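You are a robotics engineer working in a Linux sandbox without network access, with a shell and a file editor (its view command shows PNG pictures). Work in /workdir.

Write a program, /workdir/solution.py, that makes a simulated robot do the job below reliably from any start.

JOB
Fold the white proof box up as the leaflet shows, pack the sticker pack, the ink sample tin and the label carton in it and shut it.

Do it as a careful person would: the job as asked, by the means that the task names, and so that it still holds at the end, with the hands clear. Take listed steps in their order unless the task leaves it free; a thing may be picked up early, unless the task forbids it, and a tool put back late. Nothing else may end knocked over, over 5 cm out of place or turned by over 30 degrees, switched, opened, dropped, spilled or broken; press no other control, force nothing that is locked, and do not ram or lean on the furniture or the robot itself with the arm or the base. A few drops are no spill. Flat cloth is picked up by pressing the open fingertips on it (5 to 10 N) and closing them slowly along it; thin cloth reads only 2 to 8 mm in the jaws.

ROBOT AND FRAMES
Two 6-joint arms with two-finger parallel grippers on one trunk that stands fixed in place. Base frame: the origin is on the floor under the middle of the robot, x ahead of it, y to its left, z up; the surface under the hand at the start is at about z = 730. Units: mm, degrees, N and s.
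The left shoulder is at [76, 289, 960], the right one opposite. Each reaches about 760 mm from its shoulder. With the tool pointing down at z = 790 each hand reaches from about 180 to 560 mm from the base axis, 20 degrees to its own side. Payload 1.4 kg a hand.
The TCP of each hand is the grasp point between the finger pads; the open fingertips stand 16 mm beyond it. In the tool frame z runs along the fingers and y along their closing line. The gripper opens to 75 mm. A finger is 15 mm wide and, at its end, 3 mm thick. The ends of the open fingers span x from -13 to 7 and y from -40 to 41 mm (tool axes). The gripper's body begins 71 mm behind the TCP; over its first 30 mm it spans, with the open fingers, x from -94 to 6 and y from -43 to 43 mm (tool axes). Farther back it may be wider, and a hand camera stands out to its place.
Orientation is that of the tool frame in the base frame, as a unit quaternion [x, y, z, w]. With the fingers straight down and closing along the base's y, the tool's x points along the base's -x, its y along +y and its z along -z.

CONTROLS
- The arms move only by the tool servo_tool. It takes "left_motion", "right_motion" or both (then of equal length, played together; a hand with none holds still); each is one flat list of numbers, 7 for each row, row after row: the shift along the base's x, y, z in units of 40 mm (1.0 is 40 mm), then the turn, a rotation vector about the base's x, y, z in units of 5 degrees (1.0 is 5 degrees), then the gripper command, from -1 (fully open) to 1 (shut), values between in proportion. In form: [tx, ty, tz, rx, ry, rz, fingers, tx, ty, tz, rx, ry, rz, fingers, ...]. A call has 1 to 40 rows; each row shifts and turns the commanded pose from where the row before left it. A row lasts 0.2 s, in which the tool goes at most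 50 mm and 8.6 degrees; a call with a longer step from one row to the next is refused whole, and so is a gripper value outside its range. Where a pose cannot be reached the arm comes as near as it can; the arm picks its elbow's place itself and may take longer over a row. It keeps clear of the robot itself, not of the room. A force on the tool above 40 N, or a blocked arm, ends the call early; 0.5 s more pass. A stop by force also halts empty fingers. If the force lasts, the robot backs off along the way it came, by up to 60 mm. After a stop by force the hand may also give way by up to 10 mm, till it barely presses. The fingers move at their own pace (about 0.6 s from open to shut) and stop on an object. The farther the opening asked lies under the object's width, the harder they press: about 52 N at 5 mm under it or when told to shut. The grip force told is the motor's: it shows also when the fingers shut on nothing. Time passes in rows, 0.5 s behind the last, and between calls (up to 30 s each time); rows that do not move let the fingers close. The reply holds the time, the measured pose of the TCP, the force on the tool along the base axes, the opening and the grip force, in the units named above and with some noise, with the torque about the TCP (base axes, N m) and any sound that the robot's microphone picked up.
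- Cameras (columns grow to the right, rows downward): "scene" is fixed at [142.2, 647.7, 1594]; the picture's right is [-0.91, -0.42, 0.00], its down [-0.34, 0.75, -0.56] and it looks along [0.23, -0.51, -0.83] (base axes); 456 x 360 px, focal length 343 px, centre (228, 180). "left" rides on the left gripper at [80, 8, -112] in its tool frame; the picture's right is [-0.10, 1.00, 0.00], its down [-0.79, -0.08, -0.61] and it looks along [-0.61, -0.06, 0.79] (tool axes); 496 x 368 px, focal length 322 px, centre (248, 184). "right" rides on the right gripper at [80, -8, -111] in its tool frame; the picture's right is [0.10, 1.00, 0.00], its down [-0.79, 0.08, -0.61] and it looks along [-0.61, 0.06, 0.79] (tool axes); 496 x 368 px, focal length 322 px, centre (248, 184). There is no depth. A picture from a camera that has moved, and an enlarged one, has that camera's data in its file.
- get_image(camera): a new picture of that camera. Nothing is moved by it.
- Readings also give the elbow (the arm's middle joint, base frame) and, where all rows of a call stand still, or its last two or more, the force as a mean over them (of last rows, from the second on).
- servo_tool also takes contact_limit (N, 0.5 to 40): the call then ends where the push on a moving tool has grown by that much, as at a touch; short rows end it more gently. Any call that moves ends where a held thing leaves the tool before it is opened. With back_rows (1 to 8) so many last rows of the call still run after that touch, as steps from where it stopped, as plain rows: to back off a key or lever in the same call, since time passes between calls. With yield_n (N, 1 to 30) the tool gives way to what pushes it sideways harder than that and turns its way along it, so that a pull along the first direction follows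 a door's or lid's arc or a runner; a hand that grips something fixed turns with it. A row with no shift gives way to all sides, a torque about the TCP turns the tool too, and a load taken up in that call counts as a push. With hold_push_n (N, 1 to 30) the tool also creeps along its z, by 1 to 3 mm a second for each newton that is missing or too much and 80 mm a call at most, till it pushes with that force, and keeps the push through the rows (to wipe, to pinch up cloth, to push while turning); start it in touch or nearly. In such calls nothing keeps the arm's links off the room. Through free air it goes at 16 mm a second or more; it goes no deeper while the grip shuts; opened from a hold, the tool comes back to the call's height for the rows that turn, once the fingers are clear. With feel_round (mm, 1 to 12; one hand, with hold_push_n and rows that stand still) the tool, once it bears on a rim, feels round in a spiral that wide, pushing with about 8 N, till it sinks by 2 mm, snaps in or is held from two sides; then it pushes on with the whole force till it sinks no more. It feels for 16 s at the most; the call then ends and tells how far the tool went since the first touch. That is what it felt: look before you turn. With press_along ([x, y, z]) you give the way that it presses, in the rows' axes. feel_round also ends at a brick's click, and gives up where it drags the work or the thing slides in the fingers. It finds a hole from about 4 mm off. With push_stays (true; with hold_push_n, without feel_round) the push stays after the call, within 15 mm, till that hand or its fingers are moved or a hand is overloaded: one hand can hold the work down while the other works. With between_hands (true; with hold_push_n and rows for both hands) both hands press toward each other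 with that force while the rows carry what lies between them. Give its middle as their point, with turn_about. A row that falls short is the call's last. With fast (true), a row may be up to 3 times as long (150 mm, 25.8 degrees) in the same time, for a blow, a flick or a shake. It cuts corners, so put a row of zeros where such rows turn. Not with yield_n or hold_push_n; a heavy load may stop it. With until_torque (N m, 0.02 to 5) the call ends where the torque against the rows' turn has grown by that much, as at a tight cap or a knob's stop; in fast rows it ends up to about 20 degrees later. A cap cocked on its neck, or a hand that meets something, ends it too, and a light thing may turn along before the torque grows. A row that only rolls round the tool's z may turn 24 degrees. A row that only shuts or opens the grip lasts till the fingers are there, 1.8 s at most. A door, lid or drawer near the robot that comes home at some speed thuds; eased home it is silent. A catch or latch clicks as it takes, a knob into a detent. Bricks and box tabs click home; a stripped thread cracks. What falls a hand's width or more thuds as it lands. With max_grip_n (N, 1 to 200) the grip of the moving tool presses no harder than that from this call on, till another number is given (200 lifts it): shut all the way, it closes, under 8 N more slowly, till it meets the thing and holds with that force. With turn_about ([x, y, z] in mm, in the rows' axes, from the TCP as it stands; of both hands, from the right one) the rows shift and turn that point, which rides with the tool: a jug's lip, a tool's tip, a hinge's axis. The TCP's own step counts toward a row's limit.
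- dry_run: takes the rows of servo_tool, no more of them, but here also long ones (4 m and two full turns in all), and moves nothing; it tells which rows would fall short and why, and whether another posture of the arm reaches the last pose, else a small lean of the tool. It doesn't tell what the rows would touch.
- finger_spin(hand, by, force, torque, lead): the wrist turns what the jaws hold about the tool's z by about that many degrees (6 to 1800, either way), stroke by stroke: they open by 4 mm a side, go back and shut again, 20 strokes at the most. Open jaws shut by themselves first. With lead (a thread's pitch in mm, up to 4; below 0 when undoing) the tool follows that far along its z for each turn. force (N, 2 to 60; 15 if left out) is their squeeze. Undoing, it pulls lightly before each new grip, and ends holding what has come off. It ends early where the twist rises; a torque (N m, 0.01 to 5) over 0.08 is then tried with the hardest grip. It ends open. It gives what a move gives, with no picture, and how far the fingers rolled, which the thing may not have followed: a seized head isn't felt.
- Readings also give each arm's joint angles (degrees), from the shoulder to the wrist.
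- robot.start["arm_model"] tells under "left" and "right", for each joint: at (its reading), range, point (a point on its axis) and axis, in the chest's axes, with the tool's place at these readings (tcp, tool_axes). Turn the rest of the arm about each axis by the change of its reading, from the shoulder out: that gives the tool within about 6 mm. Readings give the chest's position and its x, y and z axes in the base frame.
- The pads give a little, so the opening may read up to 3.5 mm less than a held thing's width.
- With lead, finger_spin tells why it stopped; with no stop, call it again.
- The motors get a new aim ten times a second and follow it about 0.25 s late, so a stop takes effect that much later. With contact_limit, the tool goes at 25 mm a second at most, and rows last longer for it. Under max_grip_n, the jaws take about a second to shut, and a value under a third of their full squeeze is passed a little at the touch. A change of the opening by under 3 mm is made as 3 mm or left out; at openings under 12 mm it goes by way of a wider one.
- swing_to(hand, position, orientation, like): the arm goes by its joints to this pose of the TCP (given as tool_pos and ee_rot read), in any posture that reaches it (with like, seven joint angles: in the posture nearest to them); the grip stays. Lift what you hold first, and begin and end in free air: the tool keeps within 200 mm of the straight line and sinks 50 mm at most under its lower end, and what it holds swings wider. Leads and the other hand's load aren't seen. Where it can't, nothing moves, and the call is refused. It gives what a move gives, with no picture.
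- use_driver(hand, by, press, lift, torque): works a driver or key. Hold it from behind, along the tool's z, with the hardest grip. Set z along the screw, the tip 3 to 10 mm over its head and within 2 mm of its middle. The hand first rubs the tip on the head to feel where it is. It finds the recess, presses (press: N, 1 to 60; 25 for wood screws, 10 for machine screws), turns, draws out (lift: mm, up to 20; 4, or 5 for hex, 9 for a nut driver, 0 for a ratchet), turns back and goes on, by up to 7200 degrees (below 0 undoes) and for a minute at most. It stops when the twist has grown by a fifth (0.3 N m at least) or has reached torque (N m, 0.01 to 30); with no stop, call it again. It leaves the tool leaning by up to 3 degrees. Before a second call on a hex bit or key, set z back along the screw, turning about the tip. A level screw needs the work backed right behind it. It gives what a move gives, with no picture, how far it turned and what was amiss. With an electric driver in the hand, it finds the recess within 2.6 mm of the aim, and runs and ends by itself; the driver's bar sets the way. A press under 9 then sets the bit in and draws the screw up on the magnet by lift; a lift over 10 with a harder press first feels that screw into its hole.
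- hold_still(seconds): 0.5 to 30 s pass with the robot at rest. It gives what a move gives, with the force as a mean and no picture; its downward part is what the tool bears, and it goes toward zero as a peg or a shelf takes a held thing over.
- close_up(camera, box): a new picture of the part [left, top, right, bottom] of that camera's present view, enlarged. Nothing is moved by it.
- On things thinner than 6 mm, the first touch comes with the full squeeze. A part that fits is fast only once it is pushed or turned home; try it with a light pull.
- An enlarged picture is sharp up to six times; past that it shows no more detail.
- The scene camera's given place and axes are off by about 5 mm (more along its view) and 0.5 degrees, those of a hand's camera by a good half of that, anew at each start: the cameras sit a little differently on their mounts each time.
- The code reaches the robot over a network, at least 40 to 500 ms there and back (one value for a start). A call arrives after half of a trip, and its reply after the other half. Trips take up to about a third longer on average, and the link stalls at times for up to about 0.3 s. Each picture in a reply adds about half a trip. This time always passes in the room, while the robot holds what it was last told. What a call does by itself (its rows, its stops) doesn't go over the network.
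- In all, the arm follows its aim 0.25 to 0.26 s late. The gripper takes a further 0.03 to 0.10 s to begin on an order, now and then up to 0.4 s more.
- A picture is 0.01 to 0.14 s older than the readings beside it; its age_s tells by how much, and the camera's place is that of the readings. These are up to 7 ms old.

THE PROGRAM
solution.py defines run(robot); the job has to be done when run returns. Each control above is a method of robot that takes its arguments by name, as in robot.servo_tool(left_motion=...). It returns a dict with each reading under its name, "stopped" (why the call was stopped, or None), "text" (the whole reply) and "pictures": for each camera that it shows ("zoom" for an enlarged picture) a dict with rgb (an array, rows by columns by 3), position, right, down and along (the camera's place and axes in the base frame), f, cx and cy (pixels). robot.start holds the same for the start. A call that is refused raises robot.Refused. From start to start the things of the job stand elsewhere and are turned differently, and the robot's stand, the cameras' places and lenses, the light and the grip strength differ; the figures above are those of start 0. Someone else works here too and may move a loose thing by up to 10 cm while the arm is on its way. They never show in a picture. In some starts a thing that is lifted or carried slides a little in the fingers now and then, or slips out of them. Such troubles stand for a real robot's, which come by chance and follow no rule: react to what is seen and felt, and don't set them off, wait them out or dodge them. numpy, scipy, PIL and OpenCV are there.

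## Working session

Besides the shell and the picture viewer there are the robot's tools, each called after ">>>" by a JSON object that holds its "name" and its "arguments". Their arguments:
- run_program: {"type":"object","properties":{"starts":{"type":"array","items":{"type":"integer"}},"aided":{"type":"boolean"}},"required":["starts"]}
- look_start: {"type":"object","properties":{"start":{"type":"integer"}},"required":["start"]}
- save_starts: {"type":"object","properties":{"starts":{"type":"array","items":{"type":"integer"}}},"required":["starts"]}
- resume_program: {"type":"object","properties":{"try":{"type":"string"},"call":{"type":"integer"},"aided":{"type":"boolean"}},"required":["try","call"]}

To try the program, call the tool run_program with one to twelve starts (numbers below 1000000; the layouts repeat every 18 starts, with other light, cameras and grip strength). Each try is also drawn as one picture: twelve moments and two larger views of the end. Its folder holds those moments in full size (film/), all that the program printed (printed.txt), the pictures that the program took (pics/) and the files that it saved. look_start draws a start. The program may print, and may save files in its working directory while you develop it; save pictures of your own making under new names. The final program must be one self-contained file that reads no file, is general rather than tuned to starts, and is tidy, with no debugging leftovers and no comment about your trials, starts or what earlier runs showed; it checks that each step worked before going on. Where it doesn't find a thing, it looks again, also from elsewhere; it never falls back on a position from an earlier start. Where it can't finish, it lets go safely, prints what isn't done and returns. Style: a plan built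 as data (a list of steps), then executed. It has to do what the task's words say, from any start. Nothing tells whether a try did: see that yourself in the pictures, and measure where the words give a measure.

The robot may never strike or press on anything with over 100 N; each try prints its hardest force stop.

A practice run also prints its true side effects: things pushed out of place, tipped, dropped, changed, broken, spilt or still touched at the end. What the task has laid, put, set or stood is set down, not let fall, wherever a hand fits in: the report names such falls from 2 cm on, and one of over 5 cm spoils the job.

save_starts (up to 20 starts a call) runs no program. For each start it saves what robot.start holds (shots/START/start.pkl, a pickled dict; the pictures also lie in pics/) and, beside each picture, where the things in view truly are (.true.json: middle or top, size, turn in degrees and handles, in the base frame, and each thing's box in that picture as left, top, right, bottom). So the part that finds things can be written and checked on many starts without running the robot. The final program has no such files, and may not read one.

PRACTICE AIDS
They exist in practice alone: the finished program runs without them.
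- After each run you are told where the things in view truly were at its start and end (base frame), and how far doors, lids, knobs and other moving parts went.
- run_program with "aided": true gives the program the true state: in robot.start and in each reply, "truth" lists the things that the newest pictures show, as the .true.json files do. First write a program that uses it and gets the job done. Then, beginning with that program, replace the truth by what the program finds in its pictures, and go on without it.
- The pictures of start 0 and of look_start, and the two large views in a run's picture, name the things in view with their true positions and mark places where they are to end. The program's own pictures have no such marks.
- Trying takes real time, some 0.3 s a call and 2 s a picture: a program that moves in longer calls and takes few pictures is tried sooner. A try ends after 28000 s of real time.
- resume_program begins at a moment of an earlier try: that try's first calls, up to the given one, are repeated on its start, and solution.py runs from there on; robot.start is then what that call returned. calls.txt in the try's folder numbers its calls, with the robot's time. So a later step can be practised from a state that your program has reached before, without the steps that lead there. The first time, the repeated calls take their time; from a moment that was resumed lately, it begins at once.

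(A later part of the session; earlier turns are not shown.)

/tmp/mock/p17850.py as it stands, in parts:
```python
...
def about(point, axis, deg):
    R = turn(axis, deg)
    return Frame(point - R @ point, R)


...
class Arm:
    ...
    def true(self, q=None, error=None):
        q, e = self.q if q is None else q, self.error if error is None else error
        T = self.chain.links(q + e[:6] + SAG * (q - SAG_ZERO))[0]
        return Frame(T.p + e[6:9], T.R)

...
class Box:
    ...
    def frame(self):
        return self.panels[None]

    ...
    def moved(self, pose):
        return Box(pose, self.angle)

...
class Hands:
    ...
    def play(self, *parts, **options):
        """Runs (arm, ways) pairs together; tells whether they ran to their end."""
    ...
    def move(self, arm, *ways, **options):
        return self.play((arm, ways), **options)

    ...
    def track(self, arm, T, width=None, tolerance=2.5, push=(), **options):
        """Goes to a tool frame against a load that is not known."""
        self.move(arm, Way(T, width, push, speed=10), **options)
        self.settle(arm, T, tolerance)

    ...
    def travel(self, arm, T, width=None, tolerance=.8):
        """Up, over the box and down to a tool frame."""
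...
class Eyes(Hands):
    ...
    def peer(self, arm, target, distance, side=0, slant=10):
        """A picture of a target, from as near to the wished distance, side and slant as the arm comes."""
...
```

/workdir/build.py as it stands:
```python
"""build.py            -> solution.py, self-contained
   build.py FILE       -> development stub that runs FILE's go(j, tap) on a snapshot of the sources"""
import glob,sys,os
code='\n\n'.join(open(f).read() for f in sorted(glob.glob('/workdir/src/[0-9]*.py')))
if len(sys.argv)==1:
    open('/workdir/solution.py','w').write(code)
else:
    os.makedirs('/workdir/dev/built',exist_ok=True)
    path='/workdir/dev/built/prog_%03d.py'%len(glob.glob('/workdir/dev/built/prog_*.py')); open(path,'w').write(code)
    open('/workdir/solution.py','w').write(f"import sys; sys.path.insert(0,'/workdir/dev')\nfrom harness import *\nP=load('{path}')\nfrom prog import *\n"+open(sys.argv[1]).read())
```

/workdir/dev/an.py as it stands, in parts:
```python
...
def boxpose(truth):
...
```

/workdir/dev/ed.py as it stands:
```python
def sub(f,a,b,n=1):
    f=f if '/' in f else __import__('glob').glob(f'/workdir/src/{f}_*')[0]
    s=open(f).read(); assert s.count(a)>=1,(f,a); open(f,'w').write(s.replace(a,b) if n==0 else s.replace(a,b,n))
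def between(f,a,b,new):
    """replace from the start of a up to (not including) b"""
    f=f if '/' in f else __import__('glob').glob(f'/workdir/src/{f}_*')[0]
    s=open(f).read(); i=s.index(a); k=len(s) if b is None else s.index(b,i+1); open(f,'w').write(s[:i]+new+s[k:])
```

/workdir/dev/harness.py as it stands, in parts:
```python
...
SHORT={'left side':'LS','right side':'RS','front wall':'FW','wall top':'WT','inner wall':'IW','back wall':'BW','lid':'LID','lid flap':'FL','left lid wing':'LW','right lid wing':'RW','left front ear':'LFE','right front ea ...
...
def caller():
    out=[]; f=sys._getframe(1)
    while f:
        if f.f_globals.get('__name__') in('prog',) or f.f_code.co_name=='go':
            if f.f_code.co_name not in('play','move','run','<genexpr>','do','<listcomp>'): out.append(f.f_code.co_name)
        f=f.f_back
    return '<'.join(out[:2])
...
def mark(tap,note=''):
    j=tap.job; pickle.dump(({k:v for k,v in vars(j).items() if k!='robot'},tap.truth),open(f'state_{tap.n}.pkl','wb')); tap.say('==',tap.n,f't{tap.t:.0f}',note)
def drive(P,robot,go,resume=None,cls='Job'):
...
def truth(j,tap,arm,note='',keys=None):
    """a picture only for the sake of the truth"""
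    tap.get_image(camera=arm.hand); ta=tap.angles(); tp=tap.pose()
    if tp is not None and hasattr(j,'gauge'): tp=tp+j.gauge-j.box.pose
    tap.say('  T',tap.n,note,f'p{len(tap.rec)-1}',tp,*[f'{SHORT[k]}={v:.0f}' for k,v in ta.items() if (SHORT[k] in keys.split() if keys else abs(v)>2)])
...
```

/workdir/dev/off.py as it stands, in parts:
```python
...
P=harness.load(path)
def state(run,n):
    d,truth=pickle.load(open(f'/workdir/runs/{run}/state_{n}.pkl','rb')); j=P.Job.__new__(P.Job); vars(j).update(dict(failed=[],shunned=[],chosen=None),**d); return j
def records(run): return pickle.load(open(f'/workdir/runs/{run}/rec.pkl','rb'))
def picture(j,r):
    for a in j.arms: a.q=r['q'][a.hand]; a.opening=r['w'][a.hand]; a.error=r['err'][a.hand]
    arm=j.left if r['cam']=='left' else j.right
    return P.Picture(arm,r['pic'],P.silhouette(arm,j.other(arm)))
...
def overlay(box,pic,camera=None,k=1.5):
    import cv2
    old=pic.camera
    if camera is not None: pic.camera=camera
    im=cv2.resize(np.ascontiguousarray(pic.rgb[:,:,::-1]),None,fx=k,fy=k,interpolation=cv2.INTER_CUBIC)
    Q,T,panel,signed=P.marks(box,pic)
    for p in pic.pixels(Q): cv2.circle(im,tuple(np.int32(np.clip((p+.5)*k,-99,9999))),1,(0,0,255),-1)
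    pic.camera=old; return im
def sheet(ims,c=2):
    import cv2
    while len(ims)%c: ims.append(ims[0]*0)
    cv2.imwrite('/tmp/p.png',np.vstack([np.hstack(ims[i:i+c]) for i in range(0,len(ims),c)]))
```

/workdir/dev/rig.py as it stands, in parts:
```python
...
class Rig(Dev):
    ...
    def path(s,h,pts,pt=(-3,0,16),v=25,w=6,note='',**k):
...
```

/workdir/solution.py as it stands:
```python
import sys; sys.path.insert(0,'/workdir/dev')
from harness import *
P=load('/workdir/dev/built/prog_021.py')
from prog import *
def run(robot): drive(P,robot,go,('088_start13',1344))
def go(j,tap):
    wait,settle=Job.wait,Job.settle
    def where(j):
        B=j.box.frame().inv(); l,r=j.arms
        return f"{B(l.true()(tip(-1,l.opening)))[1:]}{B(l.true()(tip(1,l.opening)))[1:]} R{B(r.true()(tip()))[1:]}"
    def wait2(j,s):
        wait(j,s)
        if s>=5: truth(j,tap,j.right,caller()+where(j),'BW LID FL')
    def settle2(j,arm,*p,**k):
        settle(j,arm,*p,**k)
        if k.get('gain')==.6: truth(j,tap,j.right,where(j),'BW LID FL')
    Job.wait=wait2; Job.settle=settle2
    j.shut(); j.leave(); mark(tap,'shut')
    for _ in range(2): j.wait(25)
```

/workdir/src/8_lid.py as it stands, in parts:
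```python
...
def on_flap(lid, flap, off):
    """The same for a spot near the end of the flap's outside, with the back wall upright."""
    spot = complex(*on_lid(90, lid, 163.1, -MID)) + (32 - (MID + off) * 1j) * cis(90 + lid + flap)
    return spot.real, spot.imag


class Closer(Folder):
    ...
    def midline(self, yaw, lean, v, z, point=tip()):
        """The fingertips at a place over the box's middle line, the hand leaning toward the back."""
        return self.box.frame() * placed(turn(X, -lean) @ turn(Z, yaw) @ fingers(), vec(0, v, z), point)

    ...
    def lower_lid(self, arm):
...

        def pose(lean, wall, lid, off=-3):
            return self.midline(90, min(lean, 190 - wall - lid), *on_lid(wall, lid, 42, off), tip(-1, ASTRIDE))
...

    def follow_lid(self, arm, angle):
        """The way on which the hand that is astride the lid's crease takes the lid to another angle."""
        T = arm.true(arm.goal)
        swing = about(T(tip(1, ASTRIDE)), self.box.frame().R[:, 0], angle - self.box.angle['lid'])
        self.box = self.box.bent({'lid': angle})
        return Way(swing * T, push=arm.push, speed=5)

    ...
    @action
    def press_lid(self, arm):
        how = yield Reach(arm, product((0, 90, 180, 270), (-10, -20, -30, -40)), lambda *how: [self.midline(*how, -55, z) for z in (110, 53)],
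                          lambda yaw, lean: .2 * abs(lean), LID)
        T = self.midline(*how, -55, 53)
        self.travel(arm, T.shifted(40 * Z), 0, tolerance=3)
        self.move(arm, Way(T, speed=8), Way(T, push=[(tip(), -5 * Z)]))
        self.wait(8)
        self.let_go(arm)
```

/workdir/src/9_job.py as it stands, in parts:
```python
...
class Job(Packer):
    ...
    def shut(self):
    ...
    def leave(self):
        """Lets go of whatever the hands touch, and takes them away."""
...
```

```bash
cd /workdir; cat src/4a_vision.py; cat dev/off.py
```

```text
# ---------------------------------------------------------------- seeing the box

SLOT = [(31.5, -81.3), (31.5, -76.7), (68, -76.7), (68, -81.3)]
SHEET_CORNER, SHEET_SCALE = vec(-150, -200), 4


def draw_sheet():
    """The flat blank as a raster of panel numbers, 255 where there is no card."""
    sheet = np.full((550 * SHEET_SCALE, 300 * SHEET_SCALE), 255, np.uint8)
    for i, name in enumerate(PANELS):
        cv2.fillPoly(sheet, [np.int32(np.rint((outline(name) - SHEET_CORNER) * SHEET_SCALE))], i)
    return sheet


SHEET = draw_sheet()


def panel_at(points):
    i = np.clip(np.rint((points[..., :2] - SHEET_CORNER) * SHEET_SCALE), 0, np.array(SHEET.shape[::-1]) - 1).astype(int)
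    return SHEET[i[..., 1], i[..., 0]]


def edge_samples():
    """Spots along the blank's cut edges and creases: panel, place, way out of the panel, and whether it is a crease."""
    found = []
    loops = [*((i, outline(name)) for i, name in enumerate(PANELS)), (0, np.array(SLOT)), (0, np.array(SLOT)[::-1] * (-1, 1))]
    for i, corners in loops:
        for a, b in zip(corners, np.roll(corners, -1, 0)):
            n, out = int(np.linalg.norm(b - a) / 5), unit(b - a)[::-1] * (1, -1)
            for spot in a + (b - a) * (np.arange(n)[:, None] + .5) / max(n, 1):
                beside = panel_at(spot + out)
                crease = i > 0 and beside == PANELS.index(HINGES[PANELS[i]][0])
                if crease or beside in (255, i):
                    found.append((i, *spot, MID, *out, 0, crease))
    found = np.array(found)
    return found[:, 0].astype(int), found[:, 1:4], found[:, 4:7], found[:, 7] > 0


EDGE_PANEL, EDGE_SPOT, EDGE_OUT, EDGE_CREASE = edge_samples()


def marks(box, picture):
    """The box's edges that a camera should see: places, tangents (dark on their left), panels, and whether the dark side is known."""
    frames, eye = [box.panel(name) for name in PANELS], picture.camera.p
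    R, origin = np.array([F.R for F in frames]), np.array([F.p for F in frames])
    spot = np.einsum('nij,nj->ni', R[EDGE_PANEL], EDGE_SPOT) + origin[EDGE_PANEL]
    out, up = np.einsum('nij,nj->ni', R[EDGE_PANEL], EDGE_OUT), R[EDGE_PANEL, :, 2]
    ray = eye - spot
    far = np.linalg.norm(ray, axis=1)
    facing, ahead = (ray * up).sum(1) / far, (ray * out).sum(1) / far
    face = np.where(facing > 0, 1, -1)[:, None] * up
    cut = ~EDGE_CREASE & (2 * MID * ahead * picture.f / far > .7)
    folded = vec(0, *box.angle.values())[EDGE_PANEL] > 35
    near = np.where(EDGE_CREASE, folded & (np.abs(facing) > .15), cut | (np.abs(facing) > .1))
    beyond = cut & (2 * MID * ahead * picture.f / far > 1.6) & (spot[:, 2] > TABLE + 6)
    inward = np.where(EDGE_CREASE & (facing > 0), MID, 0)[:, None] * out
    P = np.r_[(spot + MID * face - inward)[near], (spot - MID * face)[beyond]]
    dark = np.r_[np.where(cut[:, None], -face, out)[near], face[beyond]]
    T = np.cross(up, out)
    T = np.r_[T[near], T[beyond]]
    T *= np.sign((np.cross(P - eye, T) * dark).sum(1))[:, None]
    panel = np.r_[EDGE_PANEL[near], EDGE_PANEL[beyond]]
    signed = np.r_[(cut | (~EDGE_CREASE & (face[:, 2] > .85)))[near], beyond[beyond]]

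    local, lens = np.einsum('pji,pnj->pni', R, P - origin[:, None]), np.einsum('pji,pj->pi', R, eye - origin)[:, None]
    index, hidden = np.arange(len(PANELS))[:, None], False
    for level in (0, 2 * MID):
        t = (level - local[..., 2]) / (lens[..., 2] - local[..., 2] + 1e-9)
        hit = panel_at(local + t[..., None] * (lens - local)) == index
        hidden |= (hit & (t > .004) & (t < 1) & (index != panel)).any(0)
    return P[~hidden], T[~hidden], panel[~hidden], signed[~hidden]


def sample(image, at):
    return cv2.remap(image, at[..., 0].astype(np.float32), at[..., 1].astype(np.float32), cv2.INTER_LINEAR)


def tidy(mask, *steps):
    """Closes gaps (size above zero) and removes specks (below zero), in that order of steps."""
    mask = np.uint8(mask)
    for size in steps:
        mask = cv2.morphologyEx(mask, cv2.MORPH_CLOSE if size > 0 else cv2.MORPH_OPEN, np.ones((abs(size),) * 2))
    return mask


class Picture:
    """A hand camera's picture, its edges, and where the camera was; what is dark and within these balls is the robot."""

    def __init__(self, arm, picture, balls):
        self.arm, self.q, self.camera = arm, arm.q.copy(), arm.camera(arm.q)
        self.rgb, self.f, self.centre = picture['rgb'], picture['f'], vec(picture['cx'], picture['cy']) - .5
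        grey = cv2.GaussianBlur(np.float32(self.rgb.min(2)), (0, 0), 1.5)
        rays = np.dstack([*(np.mgrid[:grey.shape[0]:4, :grey.shape[1]:4][::-1] - self.centre[:, None, None]), np.full(grey[::4, ::4].shape, self.f)])
        centres = self.camera.inv()(balls[:, :3])
        ahead = rays @ centres.T / np.linalg.norm(rays, axis=2, keepdims=True)
        within = ((ahead > 0) & ((centres ** 2).sum(1) - ahead ** 2 < balls[:, 3] ** 2)).any(2)
        robot = tidy(grey < .4 * np.percentile(grey, 90), -5) & cv2.resize(np.uint8(within), grey.shape[::-1])
        self.clear = np.pad(1 - cv2.dilate(robot, np.ones((9, 9)))[2:-2, 2:-2], 2)

    @lru_cache(maxsize=4)
    def slope(self):
        shade = np.log(cv2.GaussianBlur(np.float32(self.rgb.min(2)), (0, 0), .8) + 10)
        return np.dstack([cv2.Sobel(shade, cv2.CV_32F, *d) * self.clear / 8 for d in ((1, 0), (0, 1))])

    def pixels(self, points):
        d = (points - self.camera.p) @ self.camera.R
        return self.centre + self.f * d[..., :2] / np.maximum(d[..., 2:], 1e-3)

    def normals(self, P, T):
        n = np.cross(P - self.camera.p, T) @ self.camera.R[:, :2]
        return n / np.linalg.norm(n, axis=-1, keepdims=True)

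    def shows(self, points):
        return sample(self.clear, np.clip(self.pixels(points), -9, 999)[None])[0] > 0

    @lru_cache(maxsize=4)
    def spread(self, reach):
        """For 16 directions, and 8 of either sign: by how many percent edges within so many pixels are commoner than by chance."""
        (gx, gy), size = np.moveaxis(self.slope(), 2, 0), (reach | 1,) * 2
        maps = np.zeros((24, *gx.shape), np.int8)
        for k in range(24):
            c, s = np.float32((cos(22.5 * k), sin(22.5 * k)))
            across = -gx * c - gy * s
            strong = np.clip(((across if k < 16 else np.abs(across)) - np.abs(gx * s - gy * c) - .006) / .025, 0, 1)
            wide = cv2.blur(cv2.dilate(strong, np.ones(size)), size)
            maps[k] = np.rint(100 * (wide - cv2.blur(wide, (8 * reach + 15,) * 2) - .15) * self.clear)
        return maps

    def evidence(self, P, T, signed, reach):
        """How much better than by chance edges run within so many pixels of these marks."""
        at = np.clip(np.rint(self.pixels(P)), 0, np.array(self.clear.shape[::-1]) - 1).astype(int)
        n = self.normals(P, T)
        k = np.rint(np.arctan2(n[..., 1], n[..., 0]) * 8 / np.pi).astype(int) % 16
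        return self.spread(reach)[np.where(signed, k, 16 + k % 8), at[..., 1], at[..., 0]].sum(-1, dtype=float) / 100

    def match(self, P, T, signed, reach):
        """For each mark: the image normal, how many pixels along it the edge lies, and how plain that edge is."""
        n, steps = self.normals(P, T), np.arange(-reach - .5, reach + .6, .5)
        g = sample(self.slope(), self.pixels(P)[:, None] + steps[:, None] * n[:, None])
        across, along = -(g * n[:, None]).sum(2), g[..., 0] * n[:, 1:] - g[..., 1] * n[:, :1]
        rise = np.where(signed[:, None], across, np.abs(across)) - .7 * np.abs(along)
        peak = (rise[:, 1:-1] >= rise[:, :-2]) & (rise[:, 1:-1] >= rise[:, 2:])
        k = 1 + (peak * np.minimum(rise, .03 + .1 * rise)[:, 1:-1] * (1 - .5 * (steps[1:-1] / reach) ** 2)).argmax(1)
        before, top, after = (rise[np.arange(len(k)), k + d] for d in (-1, 0, 1))
        offset = steps[k] + .25 * np.clip((after - before) / np.maximum(2 * top - before - after, 1e-6), -1, 1)
        return n, offset, np.clip((top - .006) / .02, 0, 1) * peak.any(1)


def search_pose(box, pictures, span, swing, step, but=(), keep=1):
    """The best poses of the box within a span of millimetres and a swing of degrees."""
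    grid = np.arange(-span, span + .1, step)
    shifts = np.array([(x, y, 0) for x in grid for y in grid])
    loose = CARRIES[:, [name in but for name in HINGES]].any(1)
    rated = []
    for yaw in np.arange(-swing, swing + .1, step / 2.5):
        trial, score = box.moved(box.pose + (0, 0, yaw)), 0
        for picture in pictures:
            P, T, panel, signed = marks(trial, picture)
            use = np.flatnonzero(~loose[panel])[::1 + int(step > 3) + int(step > 6)]
            reach = int(round(1.5 * step * picture.f / np.linalg.norm(picture.camera.p - box.frame().p)))
            score = score + picture.evidence(P[use] + shifts[:, None], T[use], signed[use], min(reach, 15))
        rated += [(score[i], trial.pose + shifts[i]) for i in np.argsort(-score)[:keep]]
    best = []
    for _, pose in sorted(rated, key=lambda r: -r[0]):
        if len(best) < keep and all(np.linalg.norm((pose - other) * (1, 1, 2.5)) > 3 * step for other in best):
            best.append(pose)
    return best


def search_angles(box, pictures, names):
    """The angles of one crease, or of two in a row, that the pictures bear out best; what is seen along the first does not count."""
    C = box.crease(names[0])

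    def score(angles, reach):
        total, trial = 0, box.bent(dict(zip(names, angles)))
        for picture in pictures:
            P, T, _, signed = marks(trial, picture)
            rays = P - picture.camera.p
            off = np.abs(rays @ unit(np.cross(C(MID * Z) - picture.camera.p, C.R[:, 1]))) > .016 * np.linalg.norm(rays, axis=1)
            total += picture.evidence(P[off], T[off], signed[off], reach)
        return total
    grid = list(product(range(-6, 126, 3)))
    if len(names) > 1:
        rough = sorted(product(range(0, 91, 9), range(-4, 124, 6)), key=lambda angles: -score(angles, 11))[:4]
        grid = {(a + i, b + k - i) for a, b in rough for i, k in product((-6, -3, 0, 3, 6), (-4, -2, 0, 2, 4))}
    return dict(zip(names, max(grid, key=lambda angles: score(angles, 3))))


class Fit:
    """The box's pose and angles and the cameras' places, refined until the model's edges lie on the pictures'."""

    def __init__(self, box, pictures, pose=(8, 8, 3), angles=0, camera=(1.2, .25), reaches=(5, 4, 3, 2, 2)):
        self.box, self.pictures = box.moved(box.pose), pictures
        cameras, size = [picture.camera for picture in pictures], 3 + len(HINGES)
        prior = np.r_[pose, np.broadcast_to(angles, len(HINGES)), np.tile(np.repeat(camera, 3), len(pictures))].clip(1e-3) ** -2.
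        x = np.zeros(len(prior))
        for reach in reaches:
            self.rows = [self.equations(picture, reach) for picture in pictures]
            J = np.concatenate([np.c_[Jb, np.kron(np.eye(len(pictures))[i], Jc)] for i, (Jb, Jc, *_) in enumerate(self.rows)])
            offset, plain, self.panel = (np.concatenate([row[k] for row in self.rows]) for k in (2, 3, 4))
            step = np.zeros_like(x)
            for _ in range(4):
                weight = .5 * plain / (1 + ((offset - J @ step) / (.3 * reach)) ** 2) ** 2
                H = J.T @ (J * weight[:, None]) + np.diag(prior)
                step = np.linalg.solve(H, J.T @ (weight * offset) - prior * x)
            x += step
            self.box = box.moved(box.pose + x[:3]).bent({name: box.angle[name] + a for name, a in zip(HINGES, x[3:size])})
            for picture, C, d in zip(pictures, cameras, x[size:].reshape(-1, 6)):
                picture.camera = C * Frame(d[:3], from_rotvec(d[3:]))
        self.matched = plain * (np.abs(offset - J @ step) < 1.2)
        self.information, self.doubt = H[-6:, -6:], np.sqrt(np.diag(np.linalg.inv(H)))
        self.cameras = [picture.camera for picture in pictures]
        for picture, C in zip(pictures, cameras):
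            picture.camera = C

    def equations(self, picture, reach):
        """How each mark's pixel moves with the box and with the camera, where its edge is seen, how plainly, and its panel."""
        P, T, panel, signed = marks(self.box, picture)
        seen = picture.shows(P)
        if not seen.any():
            return np.zeros((0, 3 + len(HINGES))), np.zeros((0, 6)), np.zeros(0), np.zeros(0), np.zeros(0, int)
        P, T, panel, signed = P[seen], T[seen], panel[seen], signed[seen]
        n, offset, plain = picture.match(P, T, signed, reach)
        d = (P - picture.camera.p) @ picture.camera.R
        local = picture.f * np.c_[n, -(n * d[:, :2]).sum(1) / d[:, 2]] / d[:, 2:]
        g = local @ picture.camera.R.T
        creases = [self.box.crease(name) for name in HINGES]
        turns = np.array([(np.cross(-C.R[:, 1], P - C(MID * Z)) * g).sum(1) for C in creases]).T * CARRIES[panel]
        yaw = (np.cross(Z, P - self.box.frame().p) * g).sum(1)
        return np.c_[g[:, :2], np.radians(np.c_[yaw, turns])], -np.c_[local, np.radians(np.cross(d, local))], offset, plain, panel

    def share(self, name=None):
        """The share of the marks in view that lie on edges: of the whole box, or of what a crease carries."""
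        own = np.ones(len(self.panel), bool) if name is None else CARRIES[self.panel, list(HINGES).index(name)]
        return self.matched[own].sum() / (own.sum() + 5)


def sight(box, picture, span, swing, step):
    """Looks for the flat blank with a camera whose place is only roughly known; None if it is not there."""
    fits = [Fit(box.moved(pose), [picture], pose=(0, 0, 0), camera=(15, 3), reaches=(12, 9, 7, 5, 4, 3, 2, 2))
            for pose in search_pose(box, [picture], span, swing, step, keep=6)]
    best = max(fits, key=lambda fit: fit.matched.sum() * fit.share())
    return best if best.share() > .6 and best.matched.sum() > 50 else None


ERROR_SIZES = vec(.5, .7, .7, 4, 4, 4, 15, 8, 8, 3, 3, 2, .3, .3, .3)


def calibrate(arms, pose, sightings):
    """Sets the arms' errors so that all sightings agree on one pose of the blank, and returns that pose."""
    slack = np.diag(np.repeat((.35, .08), 3) ** 2)
    weights = [np.linalg.cholesky(np.linalg.inv(np.linalg.inv(fit.information) + slack)).T for fit in sightings]
    seen = [fit.box.frame().inv() * fit.cameras[0] for fit in sightings]

    def misfit(x):
        errors, blank, out = x[3:].reshape(len(arms), -1), planar(*x[:3]), []
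        for fit, W, C in zip(sightings, weights, seen):
            picture = fit.pictures[0]
            D = (blank * C).inv() * picture.arm.camera(picture.q, errors[arms.index(picture.arm)])
            r = W @ np.r_[D.p, np.degrees((D.R - D.R.T)[[2, 0, 1], [1, 2, 0]] / 2)]
            out.append(r / (1 + r @ r / 16) ** .25)
        return np.r_[np.concatenate(out), (errors / ERROR_SIZES).ravel()]
    x = least_squares(misfit, np.r_[pose, np.concatenate([arm.error for arm in arms])], x_scale=np.r_[9, 9, 2, np.tile(ERROR_SIZES, len(arms))], max_nfev=12).x
    for arm, error in zip(arms, x[3:].reshape(len(arms), -1)):
        arm.error = error
    return x[:3]
"""import in a script: P = current sources, state(run,n) -> Job without a robot"""
import sys,os,glob,pickle,numpy as np
sys.path.insert(0,'/workdir/dev'); import harness
from harness import SHORT
os.makedirs('/tmp/mock',exist_ok=True)
code='\n\n'.join(open(f).read() for f in sorted(glob.glob('/workdir/src/[0-9]*.py'))); path=f'/tmp/mock/p{os.getpid()}.py'; open(path,'w').write(code)
P=harness.load(path)
def state(run,n):
    d,truth=pickle.load(open(f'/workdir/runs/{run}/state_{n}.pkl','rb')); j=P.Job.__new__(P.Job); vars(j).update(dict(failed=[],shunned=[],chosen=None),**d); return j
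def records(run): return pickle.load(open(f'/workdir/runs/{run}/rec.pkl','rb'))
def picture(j,r):
    for a in j.arms: a.q=r['q'][a.hand]; a.opening=r['w'][a.hand]; a.error=r['err'][a.hand]
    arm=j.left if r['cam']=='left' else j.right
    return P.Picture(arm,r['pic'],P.silhouette(arm,j.other(arm)))
def angles(r): return {x['name'][16:]:x['now'] for x in r['truth'] if 'now' in x}
def overlay(box,pic,camera=None,k=1.5):
    import cv2
    old=pic.camera
    if camera is not None: pic.camera=camera
    im=cv2.resize(np.ascontiguousarray(pic.rgb[:,:,::-1]),None,fx=k,fy=k,interpolation=cv2.INTER_CUBIC)
    Q,T,panel,signed=P.marks(box,pic)
    for p in pic.pixels(Q): cv2.circle(im,tuple(np.int32(np.clip((p+.5)*k,-99,9999))),1,(0,0,255),-1)
    pic.camera=old; return im
def sheet(ims,c=2):
    import cv2
    while len(ims)%c: ims.append(ims[0]*0)
    cv2.imwrite('/tmp/p.png',np.vstack([np.hstack(ims[i:i+c]) for i in range(0,len(ims),c)]))
```

```bash
cd /workdir; cat > /tmp/a.py <<'E'
import sys; sys.path.insert(0,'/workdir/dev')
from off import *
from an import boxpose
ims=[]
for run in ('091_start13','090_start13'):
    j=state('088_start13',1344); R=records(run)
    for i in (3,4):
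        r=R[i]; pic=picture(j,r)
        o,y=boxpose(r['truth']); tp=np.array([o[0],o[1],y])+j.gauge
        pose,ang=R[4]['after']
        print(run,i,r['pose'],tp,pose,{SHORT[k]:round(v) for k,v in r['angle'].items() if k in P.LID+['back wall']})
        ims.append(overlay(P.Box(pose,ang),pic,k=1.6))
sheet(ims)
E
python3 /tmp/a.py
```

```text
091_start13 3 [364.3 116.2  -0.4] [359.3 109.3  -0.1] [360.5 123.6   0.1] {'BW': 90, 'LID': 67, 'FL': 64, 'LW': 86, 'RW': 88}
091_start13 4 [364.3 116.2  -0.4] [359.3 109.3  -0.1] [360.5 123.6   0.1] {'BW': 90, 'LID': 67, 'FL': 64, 'LW': 86, 'RW': 88}
090_start13 3 [364.3 116.2  -0.4] [360.3 116.3  -0.1] [361.8 119.1  -0.3] {'BW': 90, 'LID': 69, 'FL': 64, 'LW': 86, 'RW': 88}
090_start13 4 [364.3 116.2  -0.4] [360.3 116.3  -0.1] [361.8 119.1  -0.3] {'BW': 90, 'LID': 69, 'FL': 64, 'LW': 86, 'RW': 88}
```

View /tmp/p.png

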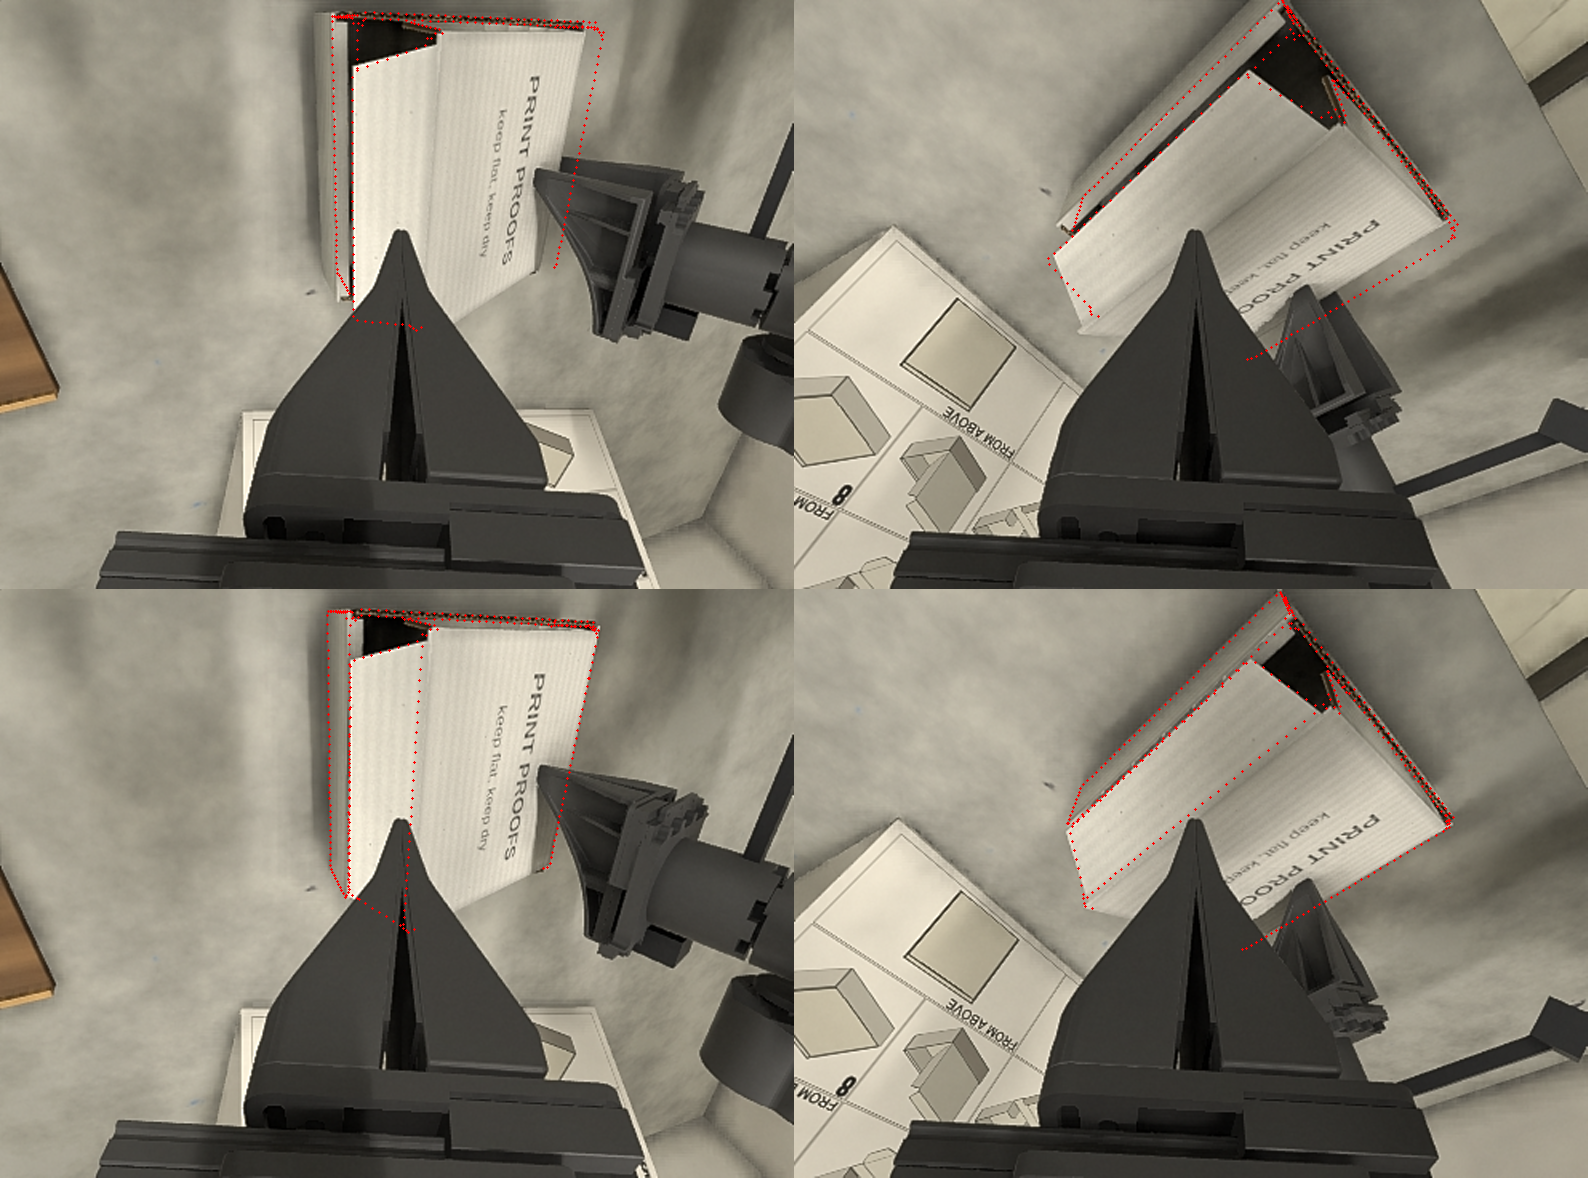

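```bash
cd /workdir; python3 - <<'E'
import sys; sys.path.insert(0,'dev')
from ed import *
between('8',"    def follow_lid","    @action\n    def press_lid",'''    def feel_lid(self, arm):
        """The box's place and the lid's angle, from where the fingers astride the lid's crease are."""
        B = self.box.frame()
        front, rear = B.inv()(arm.true()([tip(side, arm.opening) for side in (-1, 1)]))[:, 1:] @ (1, 1j)
        spot = front - rear.real - 51.4j
        self.box = self.box.moved((*B((0, rear.real - 86.5, 0))[:2], self.box.pose[2]))
        self.box = self.box.bent({'back wall': 90, 'lid': np.angle(-1j * spot, True) - np.degrees(3 / abs(spot))})

    def follow_lid(self, arm, angle):
        """The way on which the hand that is astride the lid's crease takes the lid to another angle."""
        T, B = arm.true(arm.goal), self.box.frame()
        swing = about(T(tip(1, ASTRIDE)), B.R[:, 0], angle - self.box.angle['lid'])
        self.box = self.box.bent({'lid': angle})
        return Way(swing * T, push=[(tip(-1, ASTRIDE), -angle / 20 * Z), (tip(1, ASTRIDE), -1.5 * B.R[:, 1])], speed=5)

    def tuck_flap(self, arm, holder):
        """While the other hand bears on the lid, a fingertip bends the flap back and leads it down behind the front wall."""
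        def at(v, z):
            return self.midline(*self.front, v, z)
        self.feel_lid(holder)
        holder.extra[:], holder.goal = 0, holder.q
        self.move(holder, self.follow_lid(holder, self.box.angle['lid']))
        self.move(arm, Way(at(-80, 54), rows=3), Way(at(-84, 58)), Way(at(-135, 62)))
        self.wait(5)
        self.feel_lid(holder)
        self.sight_lid(arm)
        lid, flap = self.box.angle['lid'], self.box.angle['lid flap']
        v, z = on_flap(lid, flap, 3)
        self.travel(arm, at(v - 24, z + 6), 0, tolerance=2)
        self.track(arm, at(v, z), tolerance=1.5)
        bent = [(angle, *on_flap(angle, flap, -2)) for angle, flap in ((lid + 1, (flap + 108) / 2), (max(lid + 3, 68), 106))]
        for lid, *spot in (*bent, (77, -70, 64), (81, -73, 56), (86, -105, 70)):
            self.play((holder, [self.follow_lid(holder, lid)]), (arm, [Way(at(*spot), speed=5)]))
            self.settle(arm, at(*spot), 2)
            self.settle(holder, holder.true(holder.goal), 2, tries=2, gain=.6)
        self.box = self.box.bent({'lid': 90, 'lid flap': 86})

''')
sub('8',"(32 - (MID + off) * 1j)","(30 - (MID + off) * 1j)")
sub('8',"def pose(lean, wall, lid, off=-3)","def pose(lean, wall, lid, off=-4.5)")
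E
cat > dev/x_shut.py <<'E'
def run(robot): drive(P,robot,go,('088_start13',1344))
def go(j,tap):
    wait,settle=Job.wait,Job.settle
    def where(j):
        B=j.box.frame().inv(); l,r=j.arms
        return f"{B(l.true()(tip(-1,l.opening)))[1:]}{B(l.true()(tip(1,l.opening)))[1:]} R{B(r.true()(tip()))[1:]} lid{j.box.angle['lid']:.0f}"
    def wait2(j,s):
        wait(j,s)
        if s>=5: truth(j,tap,j.right,caller()+where(j),'BW LID FL')
    def settle2(j,arm,*p,**k):
        settle(j,arm,*p,**k)
        if k.get('gain')==.6: truth(j,tap,j.right,where(j),'BW LID FL')
    def sight_lid(j,arm):
        mark(tap,'half')
        for how in ((300,90,-20),(360,60,-5),(400,0,-20),(400,30,10)):
            j.peer(arm,j.box.frame()((0,-50,70)),*how); tap.say('view',how,j.chosen,len(tap.rec)-1,where(j))
    Job.wait=wait2; Job.settle=settle2; Job.sight_lid=sight_lid
    j.shut(); j.leave(); mark(tap,'shut')
    for _ in range(2): j.wait(25)
E
python3 build.py dev/x_shut.py
```

```text
(no output)
```

>>> {"name": "resume_program", "arguments": {"try": "088_start13", "call": 1344, "aided": true}}

```text
start 13: the program ran to its end; ended at 2592 s after 117 calls; force stops 0; side effects: none; picture: runs/092_start13/film.png
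truly, at the start (base frame, mm): white proof box middle [362.0, 59.0, 731.0], turned -11.0 degrees; sticker pack middle [306.0, -268.0, 749.0], turned -82.0 degrees; white proof box inside top [362.0, 61.0, 733.0], turned -11.0 degrees; ink sample tin middle [394.0, -265.0, 753.0], turned -85.0 degrees; label carton middle [483.0, -249.0, 752.0], turned -89.0 degrees; white proof box left side middle [247.0, 81.0, 731.0], turned to 0.0 degrees (shut 90.0, open 0.0); proofs board middle [398.0, -260.0, 737.0], turned -85.0 degrees; white proof box left front ear middle [226.0, -29.0, 731.0], turned to -0.0 degrees (shut 90.0, open 0.0); white proof box front wall middle [340.0, -51.0, 731.0], turned to -0.0 degrees (shut 90.0, open 0.0); white proof box inner wall middle [330.0, -106.0, 731.0], turned to -0.0 degrees (shut 90.0, open 0.0); white proof box wall top middle [335.0, -79.0, 731.0], turned to -0.0 degrees (shut 90.0, open 0.0); white proof box left back ear middle [269.0, 190.0, 731.0], turned to 0.0 degrees (shut 90.0, open 0.0); white proof box back wall middle [383.0, 169.0, 731.0], turned to -0.0 degrees (shut 90.0, open 0.0); white proof box right side middle [476.0, 37.0, 731.0], turned to 0.0 degrees (shut 90.0, open 0.0); white proof box right front ear middle [455.0, -74.0, 731.0], turned to -0.0 degrees (shut 90.0, open 0.0); white proof box right back ear middle [497.0, 146.0, 731.0], turned to 0.0 degrees (shut 90.0, open 0.0)
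truly, at the end (base frame, mm): white proof box inside top [367.0, 102.0, 733.0], turned 0.0 degrees; proofs board middle [398.0, -260.0, 737.0], turned -85.0 degrees; white proof box back wall middle [367.0, 188.0, 757.0], turned to 88.4 degrees (shut 90.0, open 0.0); white proof box wall top middle [367.0, 17.0, 782.0], turned to 77.9 degrees (shut 90.0, open 0.0); white proof box front wall middle [367.0, 14.0, 757.0], turned to 89.6 degrees (shut 90.0, open 0.0); white proof box lid middle [367.0, 107.0, 778.0], turned to 93.9 degrees (shut 90.0, open 0.0); white proof box lid flap middle [367.0, 25.0, 754.0], turned to 86.0 degrees (shut 90.0, open 0.0); white proof box left lid wing middle [280.0, 105.0, 759.0], turned to 87.9 degrees (shut 90.0, open 0.0); white proof box left side middle [276.0, 101.0, 757.0], turned to 89.6 degrees (shut 90.0, open 0.0); white proof box right side middle [459.0, 101.0, 757.0], turned to 89.6 degrees (shut 90.0, open 0.0)
truly, parts that move: white proof box left side turns from 90 (shut) to 0 (open) degrees: 0 at the start, 0 to 89.6 on the way, 89.6 at the end; white proof box left front ear turns from 90 (shut) to 0 (open) degrees: -0 at the start, -0 to -0 on the way, -0 at the end; white proof box front wall turns from 90 (shut) to 0 (open) degrees: -0 at the start, -0 to 89.6 on the way, 89.6 at the end; white proof box inner wall turns from 90 (shut) to 0 (open) degrees: -0 at the start, -0 to 101.1 on the way, 101.1 at the end; white proof box wall top turns from 90 (shut) to 0 (open) degrees: -0 at the start, -0 to 77.9 on the way, 77.9 at the end; white proof box left back ear turns from 90 (shut) to 0 (open) degrees: 0 at the start, 0 to 92.8 on the way, 91 at the end; white proof box back wall turns from 90 (shut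) to 0 (open) degrees: -0 at the start, -0 to 90.5 on the way, 88.4 at the end; white proof box right side turns from 90 (shut) to 0 (open) degrees: 0 at the start, 0 to 89.6 on the way, 89.6 at the end
```

```bash
cd /workdir; grep -v "travel<view\|settle<" runs/092_start13/log.txt | sed 's/  */ /g' | cut -c1-170 | sed -n 10,75p
```

```text
 1362 track<lower_lid l [ -2.6 128. 69.1] miss [-2.6 -0.6 -1.4] w 43.8 F [ 4. 3. -3.] dq [-0.1 -0.2 0.9 -0.7 -0.1 -0. ]
 1366 track<lower_lid l [ 2.7 100.6 70.6] miss [ 2.7 2. -2. ] w 43.8 F [ 2. 2. -1.] dq [-0.1 0.7 -0.9 0.3 0.4 -0.1]
 1368 track<lower_lid l [ 0.7 77.4 61.9] miss [ 0.7 6.7 -2.1] w 43.8 F [1. 4. 0.] dq [-0.7 -0.1 -0. 0.2 1. -1.1]
 1372 track<lower_lid l [ 0.3 69.3 58.7] miss [0.2 3. 0.6] w 44.2 F [-1. 5. 4.] dq [-0.2 -0.3 -0.2 0.6 0.6 -0.5]
 1375 track<lower_lid l [ 0.5 66.9 56.6] miss [0.5 1.5 1.3] w 44.2 F [1. 7. 4.] dq [-0.3 -0.3 0.1 0. 0. 0.4]
 1378 track<lower_lid l [ 0.2 65.5 53.6] miss [0.1 0.4 0.2] w 44.2 F [-2. 8. 5.] dq [ 0.1 -0.1 -0.1 0.2 0.4 0.3]
 T 1380 lower_lid<shut[46.9 65.6][83.7 41.2] R[-84.8 47.2] lid19 p2 [-4.1 0.1 0.4] BW=90 LID=65 FL=64
 1381 tuck_flap<shut l [ 0.4 69.7 53.2] miss [ 0.3 1.6 -0.2] w 44.2 F [3. 2. 2.] dq [-0.1 -0.5 0.6 -0.7 0.4 -0. ]
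 1382 tuck_flap<shut r [ 3.1 -135.7 62.9] miss [ 3. -0.8 0.9] w 0.0 F [ 2. 2. -3.] dq [-0.3 0.3 -1.1 1.4 -0.1 -0.4]
 T 1384 tuck_flap<shut[51.2 65.6][88.2 41.4] R[-136. 62.6] lid65 p3 [-4.1 2.8 0.4] BW=90 LID=65 FL=64
== 1384 t2438 half
 choose peer<tuck_flap r [300. 90. -20. 0.] ease 12.0
view (300, 90, -20) (45,) 4 [49.5 65.5][86.5 41.3] R[-144.3 182.9] lid65
 choose peer<tuck_flap r [360. 60. -20. 0.] ease 12.0
view (360, 60, -5) (45,) 5 [49.5 65.5][86.5 41.3] R[-173. 226.7] lid65
 choose peer<tuck_flap r [400. 0. -20. 20.] ease 12.0
view (400, 0, -20) (45,) 6 [49.5 65.5][86.5 41.3] R[-139.4 240.5] lid65
 choose peer<tuck_flap r [400. 30. -20. 0.] ease 12.0
view (400, 30, 10) (45,) 7 [49.5 65.5][86.5 41.3] R[-143. 252.5] lid65
 1401 travel<tuck_flap r [ -1. -110.8 109.8] miss [-1. 0.3 -1.9] w 0.0 F [0. 0. 2.] dq [ 0.3 -0.1 0.3 -0.2 0.7 -0.1]
 1403 track<tuck_flap r [ -0.5 -87.1 107.6] miss [-0.6 -0. 1.9] w 0.0 F [-2. -2. 2.] dq [-0.1 -0. -0.1 0.3 -0.6 -0.1]
 1407 tuck_flap<shut l [-0.5 67.9 52.7] miss [-0.6 1.7 -0.4] w 44.2 F [2. 2. 1.] dq [-0.3 -0.5 0.8 -0.8 -0. -0.3]
 1407 tuck_flap<shut r [ -0.2 -78.5 93.5] miss [-0.3 -2.6 1.7] w 0.0 F [-3. -3. 1.] dq [-0.4 -0.3 0.1 0.7 -0.5 -0.1]
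 T 1409 [49.2 64.6][86.5 40.8] R[-76.1 92.2] lid66 p8 [-4.1 0.1 0.4] BW=90 LID=66 FL=80
 1410 tuck_flap<shut l [ 0.2 69.6 50.1] miss [ 0.1 3.9 -2.2] w 44.2 F [0. 1. 2.] dq [-0.3 -0.4 0.8 -0.9 0.8 -0.6]
 1410 tuck_flap<shut r [ -0.7 -71.2 81. ] miss [-0.7 -3.8 -1.6] w 0.0 F [-2. -5. 2.] dq [-0.3 -0.3 0.6 0.4 0.3 -0.1]
 T 1416 [51.7 59.8][90.3 38.4] R[-68.3 81.3] lid68 p9 [-4.1 1.1 0.4] BW=86 LID=79 FL=87
 1417 tuck_flap<shut l [-0.8 69.9 46.6] miss [-1. 5.8 -2.7] w 44.2 F [-0. 3. 0.] dq [-0.6 0.5 -0.2 0.5 0.7 -0.5]
 1417 tuck_flap<shut r [ -2.3 -70.9 61.2] miss [-2.4 -0.9 -2.8] w 0.0 F [-0. -4. 2.] dq [0.1 0.1 0.1 0.6 0.3 0.1]
 T 1423 [48.1 54.8][89.6 39.5] R[-71.1 62. ] lid77 p10 [-4.1 2.1 0.4] BW=87 LID=86 FL=91
 1424 tuck_flap<shut l [-0.7 68.3 47.5] miss [-0.9 4.7 -0.3] w 44.2 F [-2. 5. 0.] dq [-0.1 -0.2 0. 0.5 1.2 -0.3]
 1424 tuck_flap<shut r [ 1.6 -71.6 58.7] miss [1.5 1.3 2.7] w 0.0 F [ 0. -2. 1.] dq [ 0.1 -0.4 -0.2 0. 0.2 0. ]
 T 1428 [45.8 53.8][88.6 41.5] R[-72.4 56.1] lid81 p11 [-4.1 1.1 0.4] BW=87 LID=87 FL=91
 1429 tuck_flap<shut l [-3.9 50.9 47.3] miss [ -4.1 -12.2 1.3] w 44.2 F [-1. 2. 3.] dq [ 0.8 0.3 -0.2 0.2 -2.5 0.9]
 1429 tuck_flap<shut r [ 0.4 -97. 75.3] miss [0.3 8. 5.3] w 0.0 F [ 1. 1. -1.] dq [ 0.7 0.1 -0.4 -1.6 -0.9 1. ]
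 T 1435 [33. 52.1][75.9 41.3] R[-105.8 69.6] lid86 p12 [ -7.1 -15.9 0.4] BW=87 LID=88 FL=91
 choose shut<go r [ 90. -10.] ease 12.0
 1437 travel<press_lid r [ 0.5 -53.9 95.1] miss [0.5 1. 2.1] w 0.0 F [1. 2. 1.] dq [ 0. -0.2 -0.1 -0. -0.1 -0.3]
 1438 press_lid<shut r [ -0.7 -59. 45.5] miss [-0.8 -4. -7.5] w 0.0 F [-1. -1. 4.] dq [ 0.1 0.3 1. -0.8 1.1 0.1]
 T 1440 press_lid<shut[34.8 51.2][77.8 40.9] R[-58.4 45.5] lid90 p13 [ -7.1 -15.9 0.4] BW=90 LID=92 FL=88
 1441 let_go<press_lid r [ -2.2 -57.2 45.2] miss [-0.9 1.2 -0.3] w 0.0 F [3. 3. 2.] dq [ 0.1 -0.1 0.3 -0.4 -0.2 0.1]
 1442 let_go<press_lid r [ -3.7 -73.2 133.4] miss [-1.8 -0.9 -1. ] w 0.0 F [ 3. 3. -0.] dq [ 0.1 -0.1 0.3 0.1 0.1 0.4]
 1443 let_go<leave l [-1.5 55.7 45.6] miss [-1.7 -0.6 -0.5] w 64.0 F [ 0. -0. 0.] dq [ 0.1 -0. 0.2 -0. -0.1 0.1]
 1444 let_go<leave l [ -0.2 79.2 134.4] miss [-1.1 1.9 0.9] w 64.0 F [ 0. -1. -2.] dq [-0.3 -0.3 0.2 0.2 0. -0.1]
 1445 travel<park l [-74.8 365.6 153. ] miss [-0.6 1.3 -1. ] w 64.0 F [ 0. -0. 2.] dq [-0.2 -0.1 0.4 -0.5 0.1 -0.3]
 1446 travel<park r [ -59.2 -443.5 183.3] miss [-1.5 2.1 -0.7] w 0.0 F [ 3. -1. 1.] dq [ 0.4 0.3 -0.1 0.4 0. 0.6]
 T 1448 shut<go[333.3 152.6][397.3 152.7] R[-443.9 183.4] lid90 p14 [ -7.1 -15.9 0.4] BW=88 LID=94 FL=86
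 choose peer<look r [400. -30. 10. 20.] ease 12.0
 choose peer<look r [370. 40. -20. 0.] ease 12.0
 press_lid[90,-10] p15-16 t2534 [360.7 104.7 -0. ] e[3.5 5.4 0. ] s0.64 FW=93(90) WT=89(78) IW=90(101) BW=95(88) LID=87(94) FL=51(86) LBE=86(91) RBE=85(91)
 1457 travel<park r [ -60.1 -435.5 183.2] miss [-2.8 -0.8 -0.8] w 0.0 F [ 0. -0. -1.] dq [-0.1 -0.3 0.5 0. 0.2 0.2]
== 1457 t2541 shut
 T 1459 go[344.1 151.4][408.1 151.5] R[-435.2 183.2] lid87 p17 [-3.5 -5.4 -0. ] BW=88 LID=94 FL=86
 T 1461 go[344. 150.9][408. 151.] R[-435.2 183.6] lid87 p18 [-3.5 -5.4 -0. ] BW=88 LID=94 FL=86
end 1461 t2592
```

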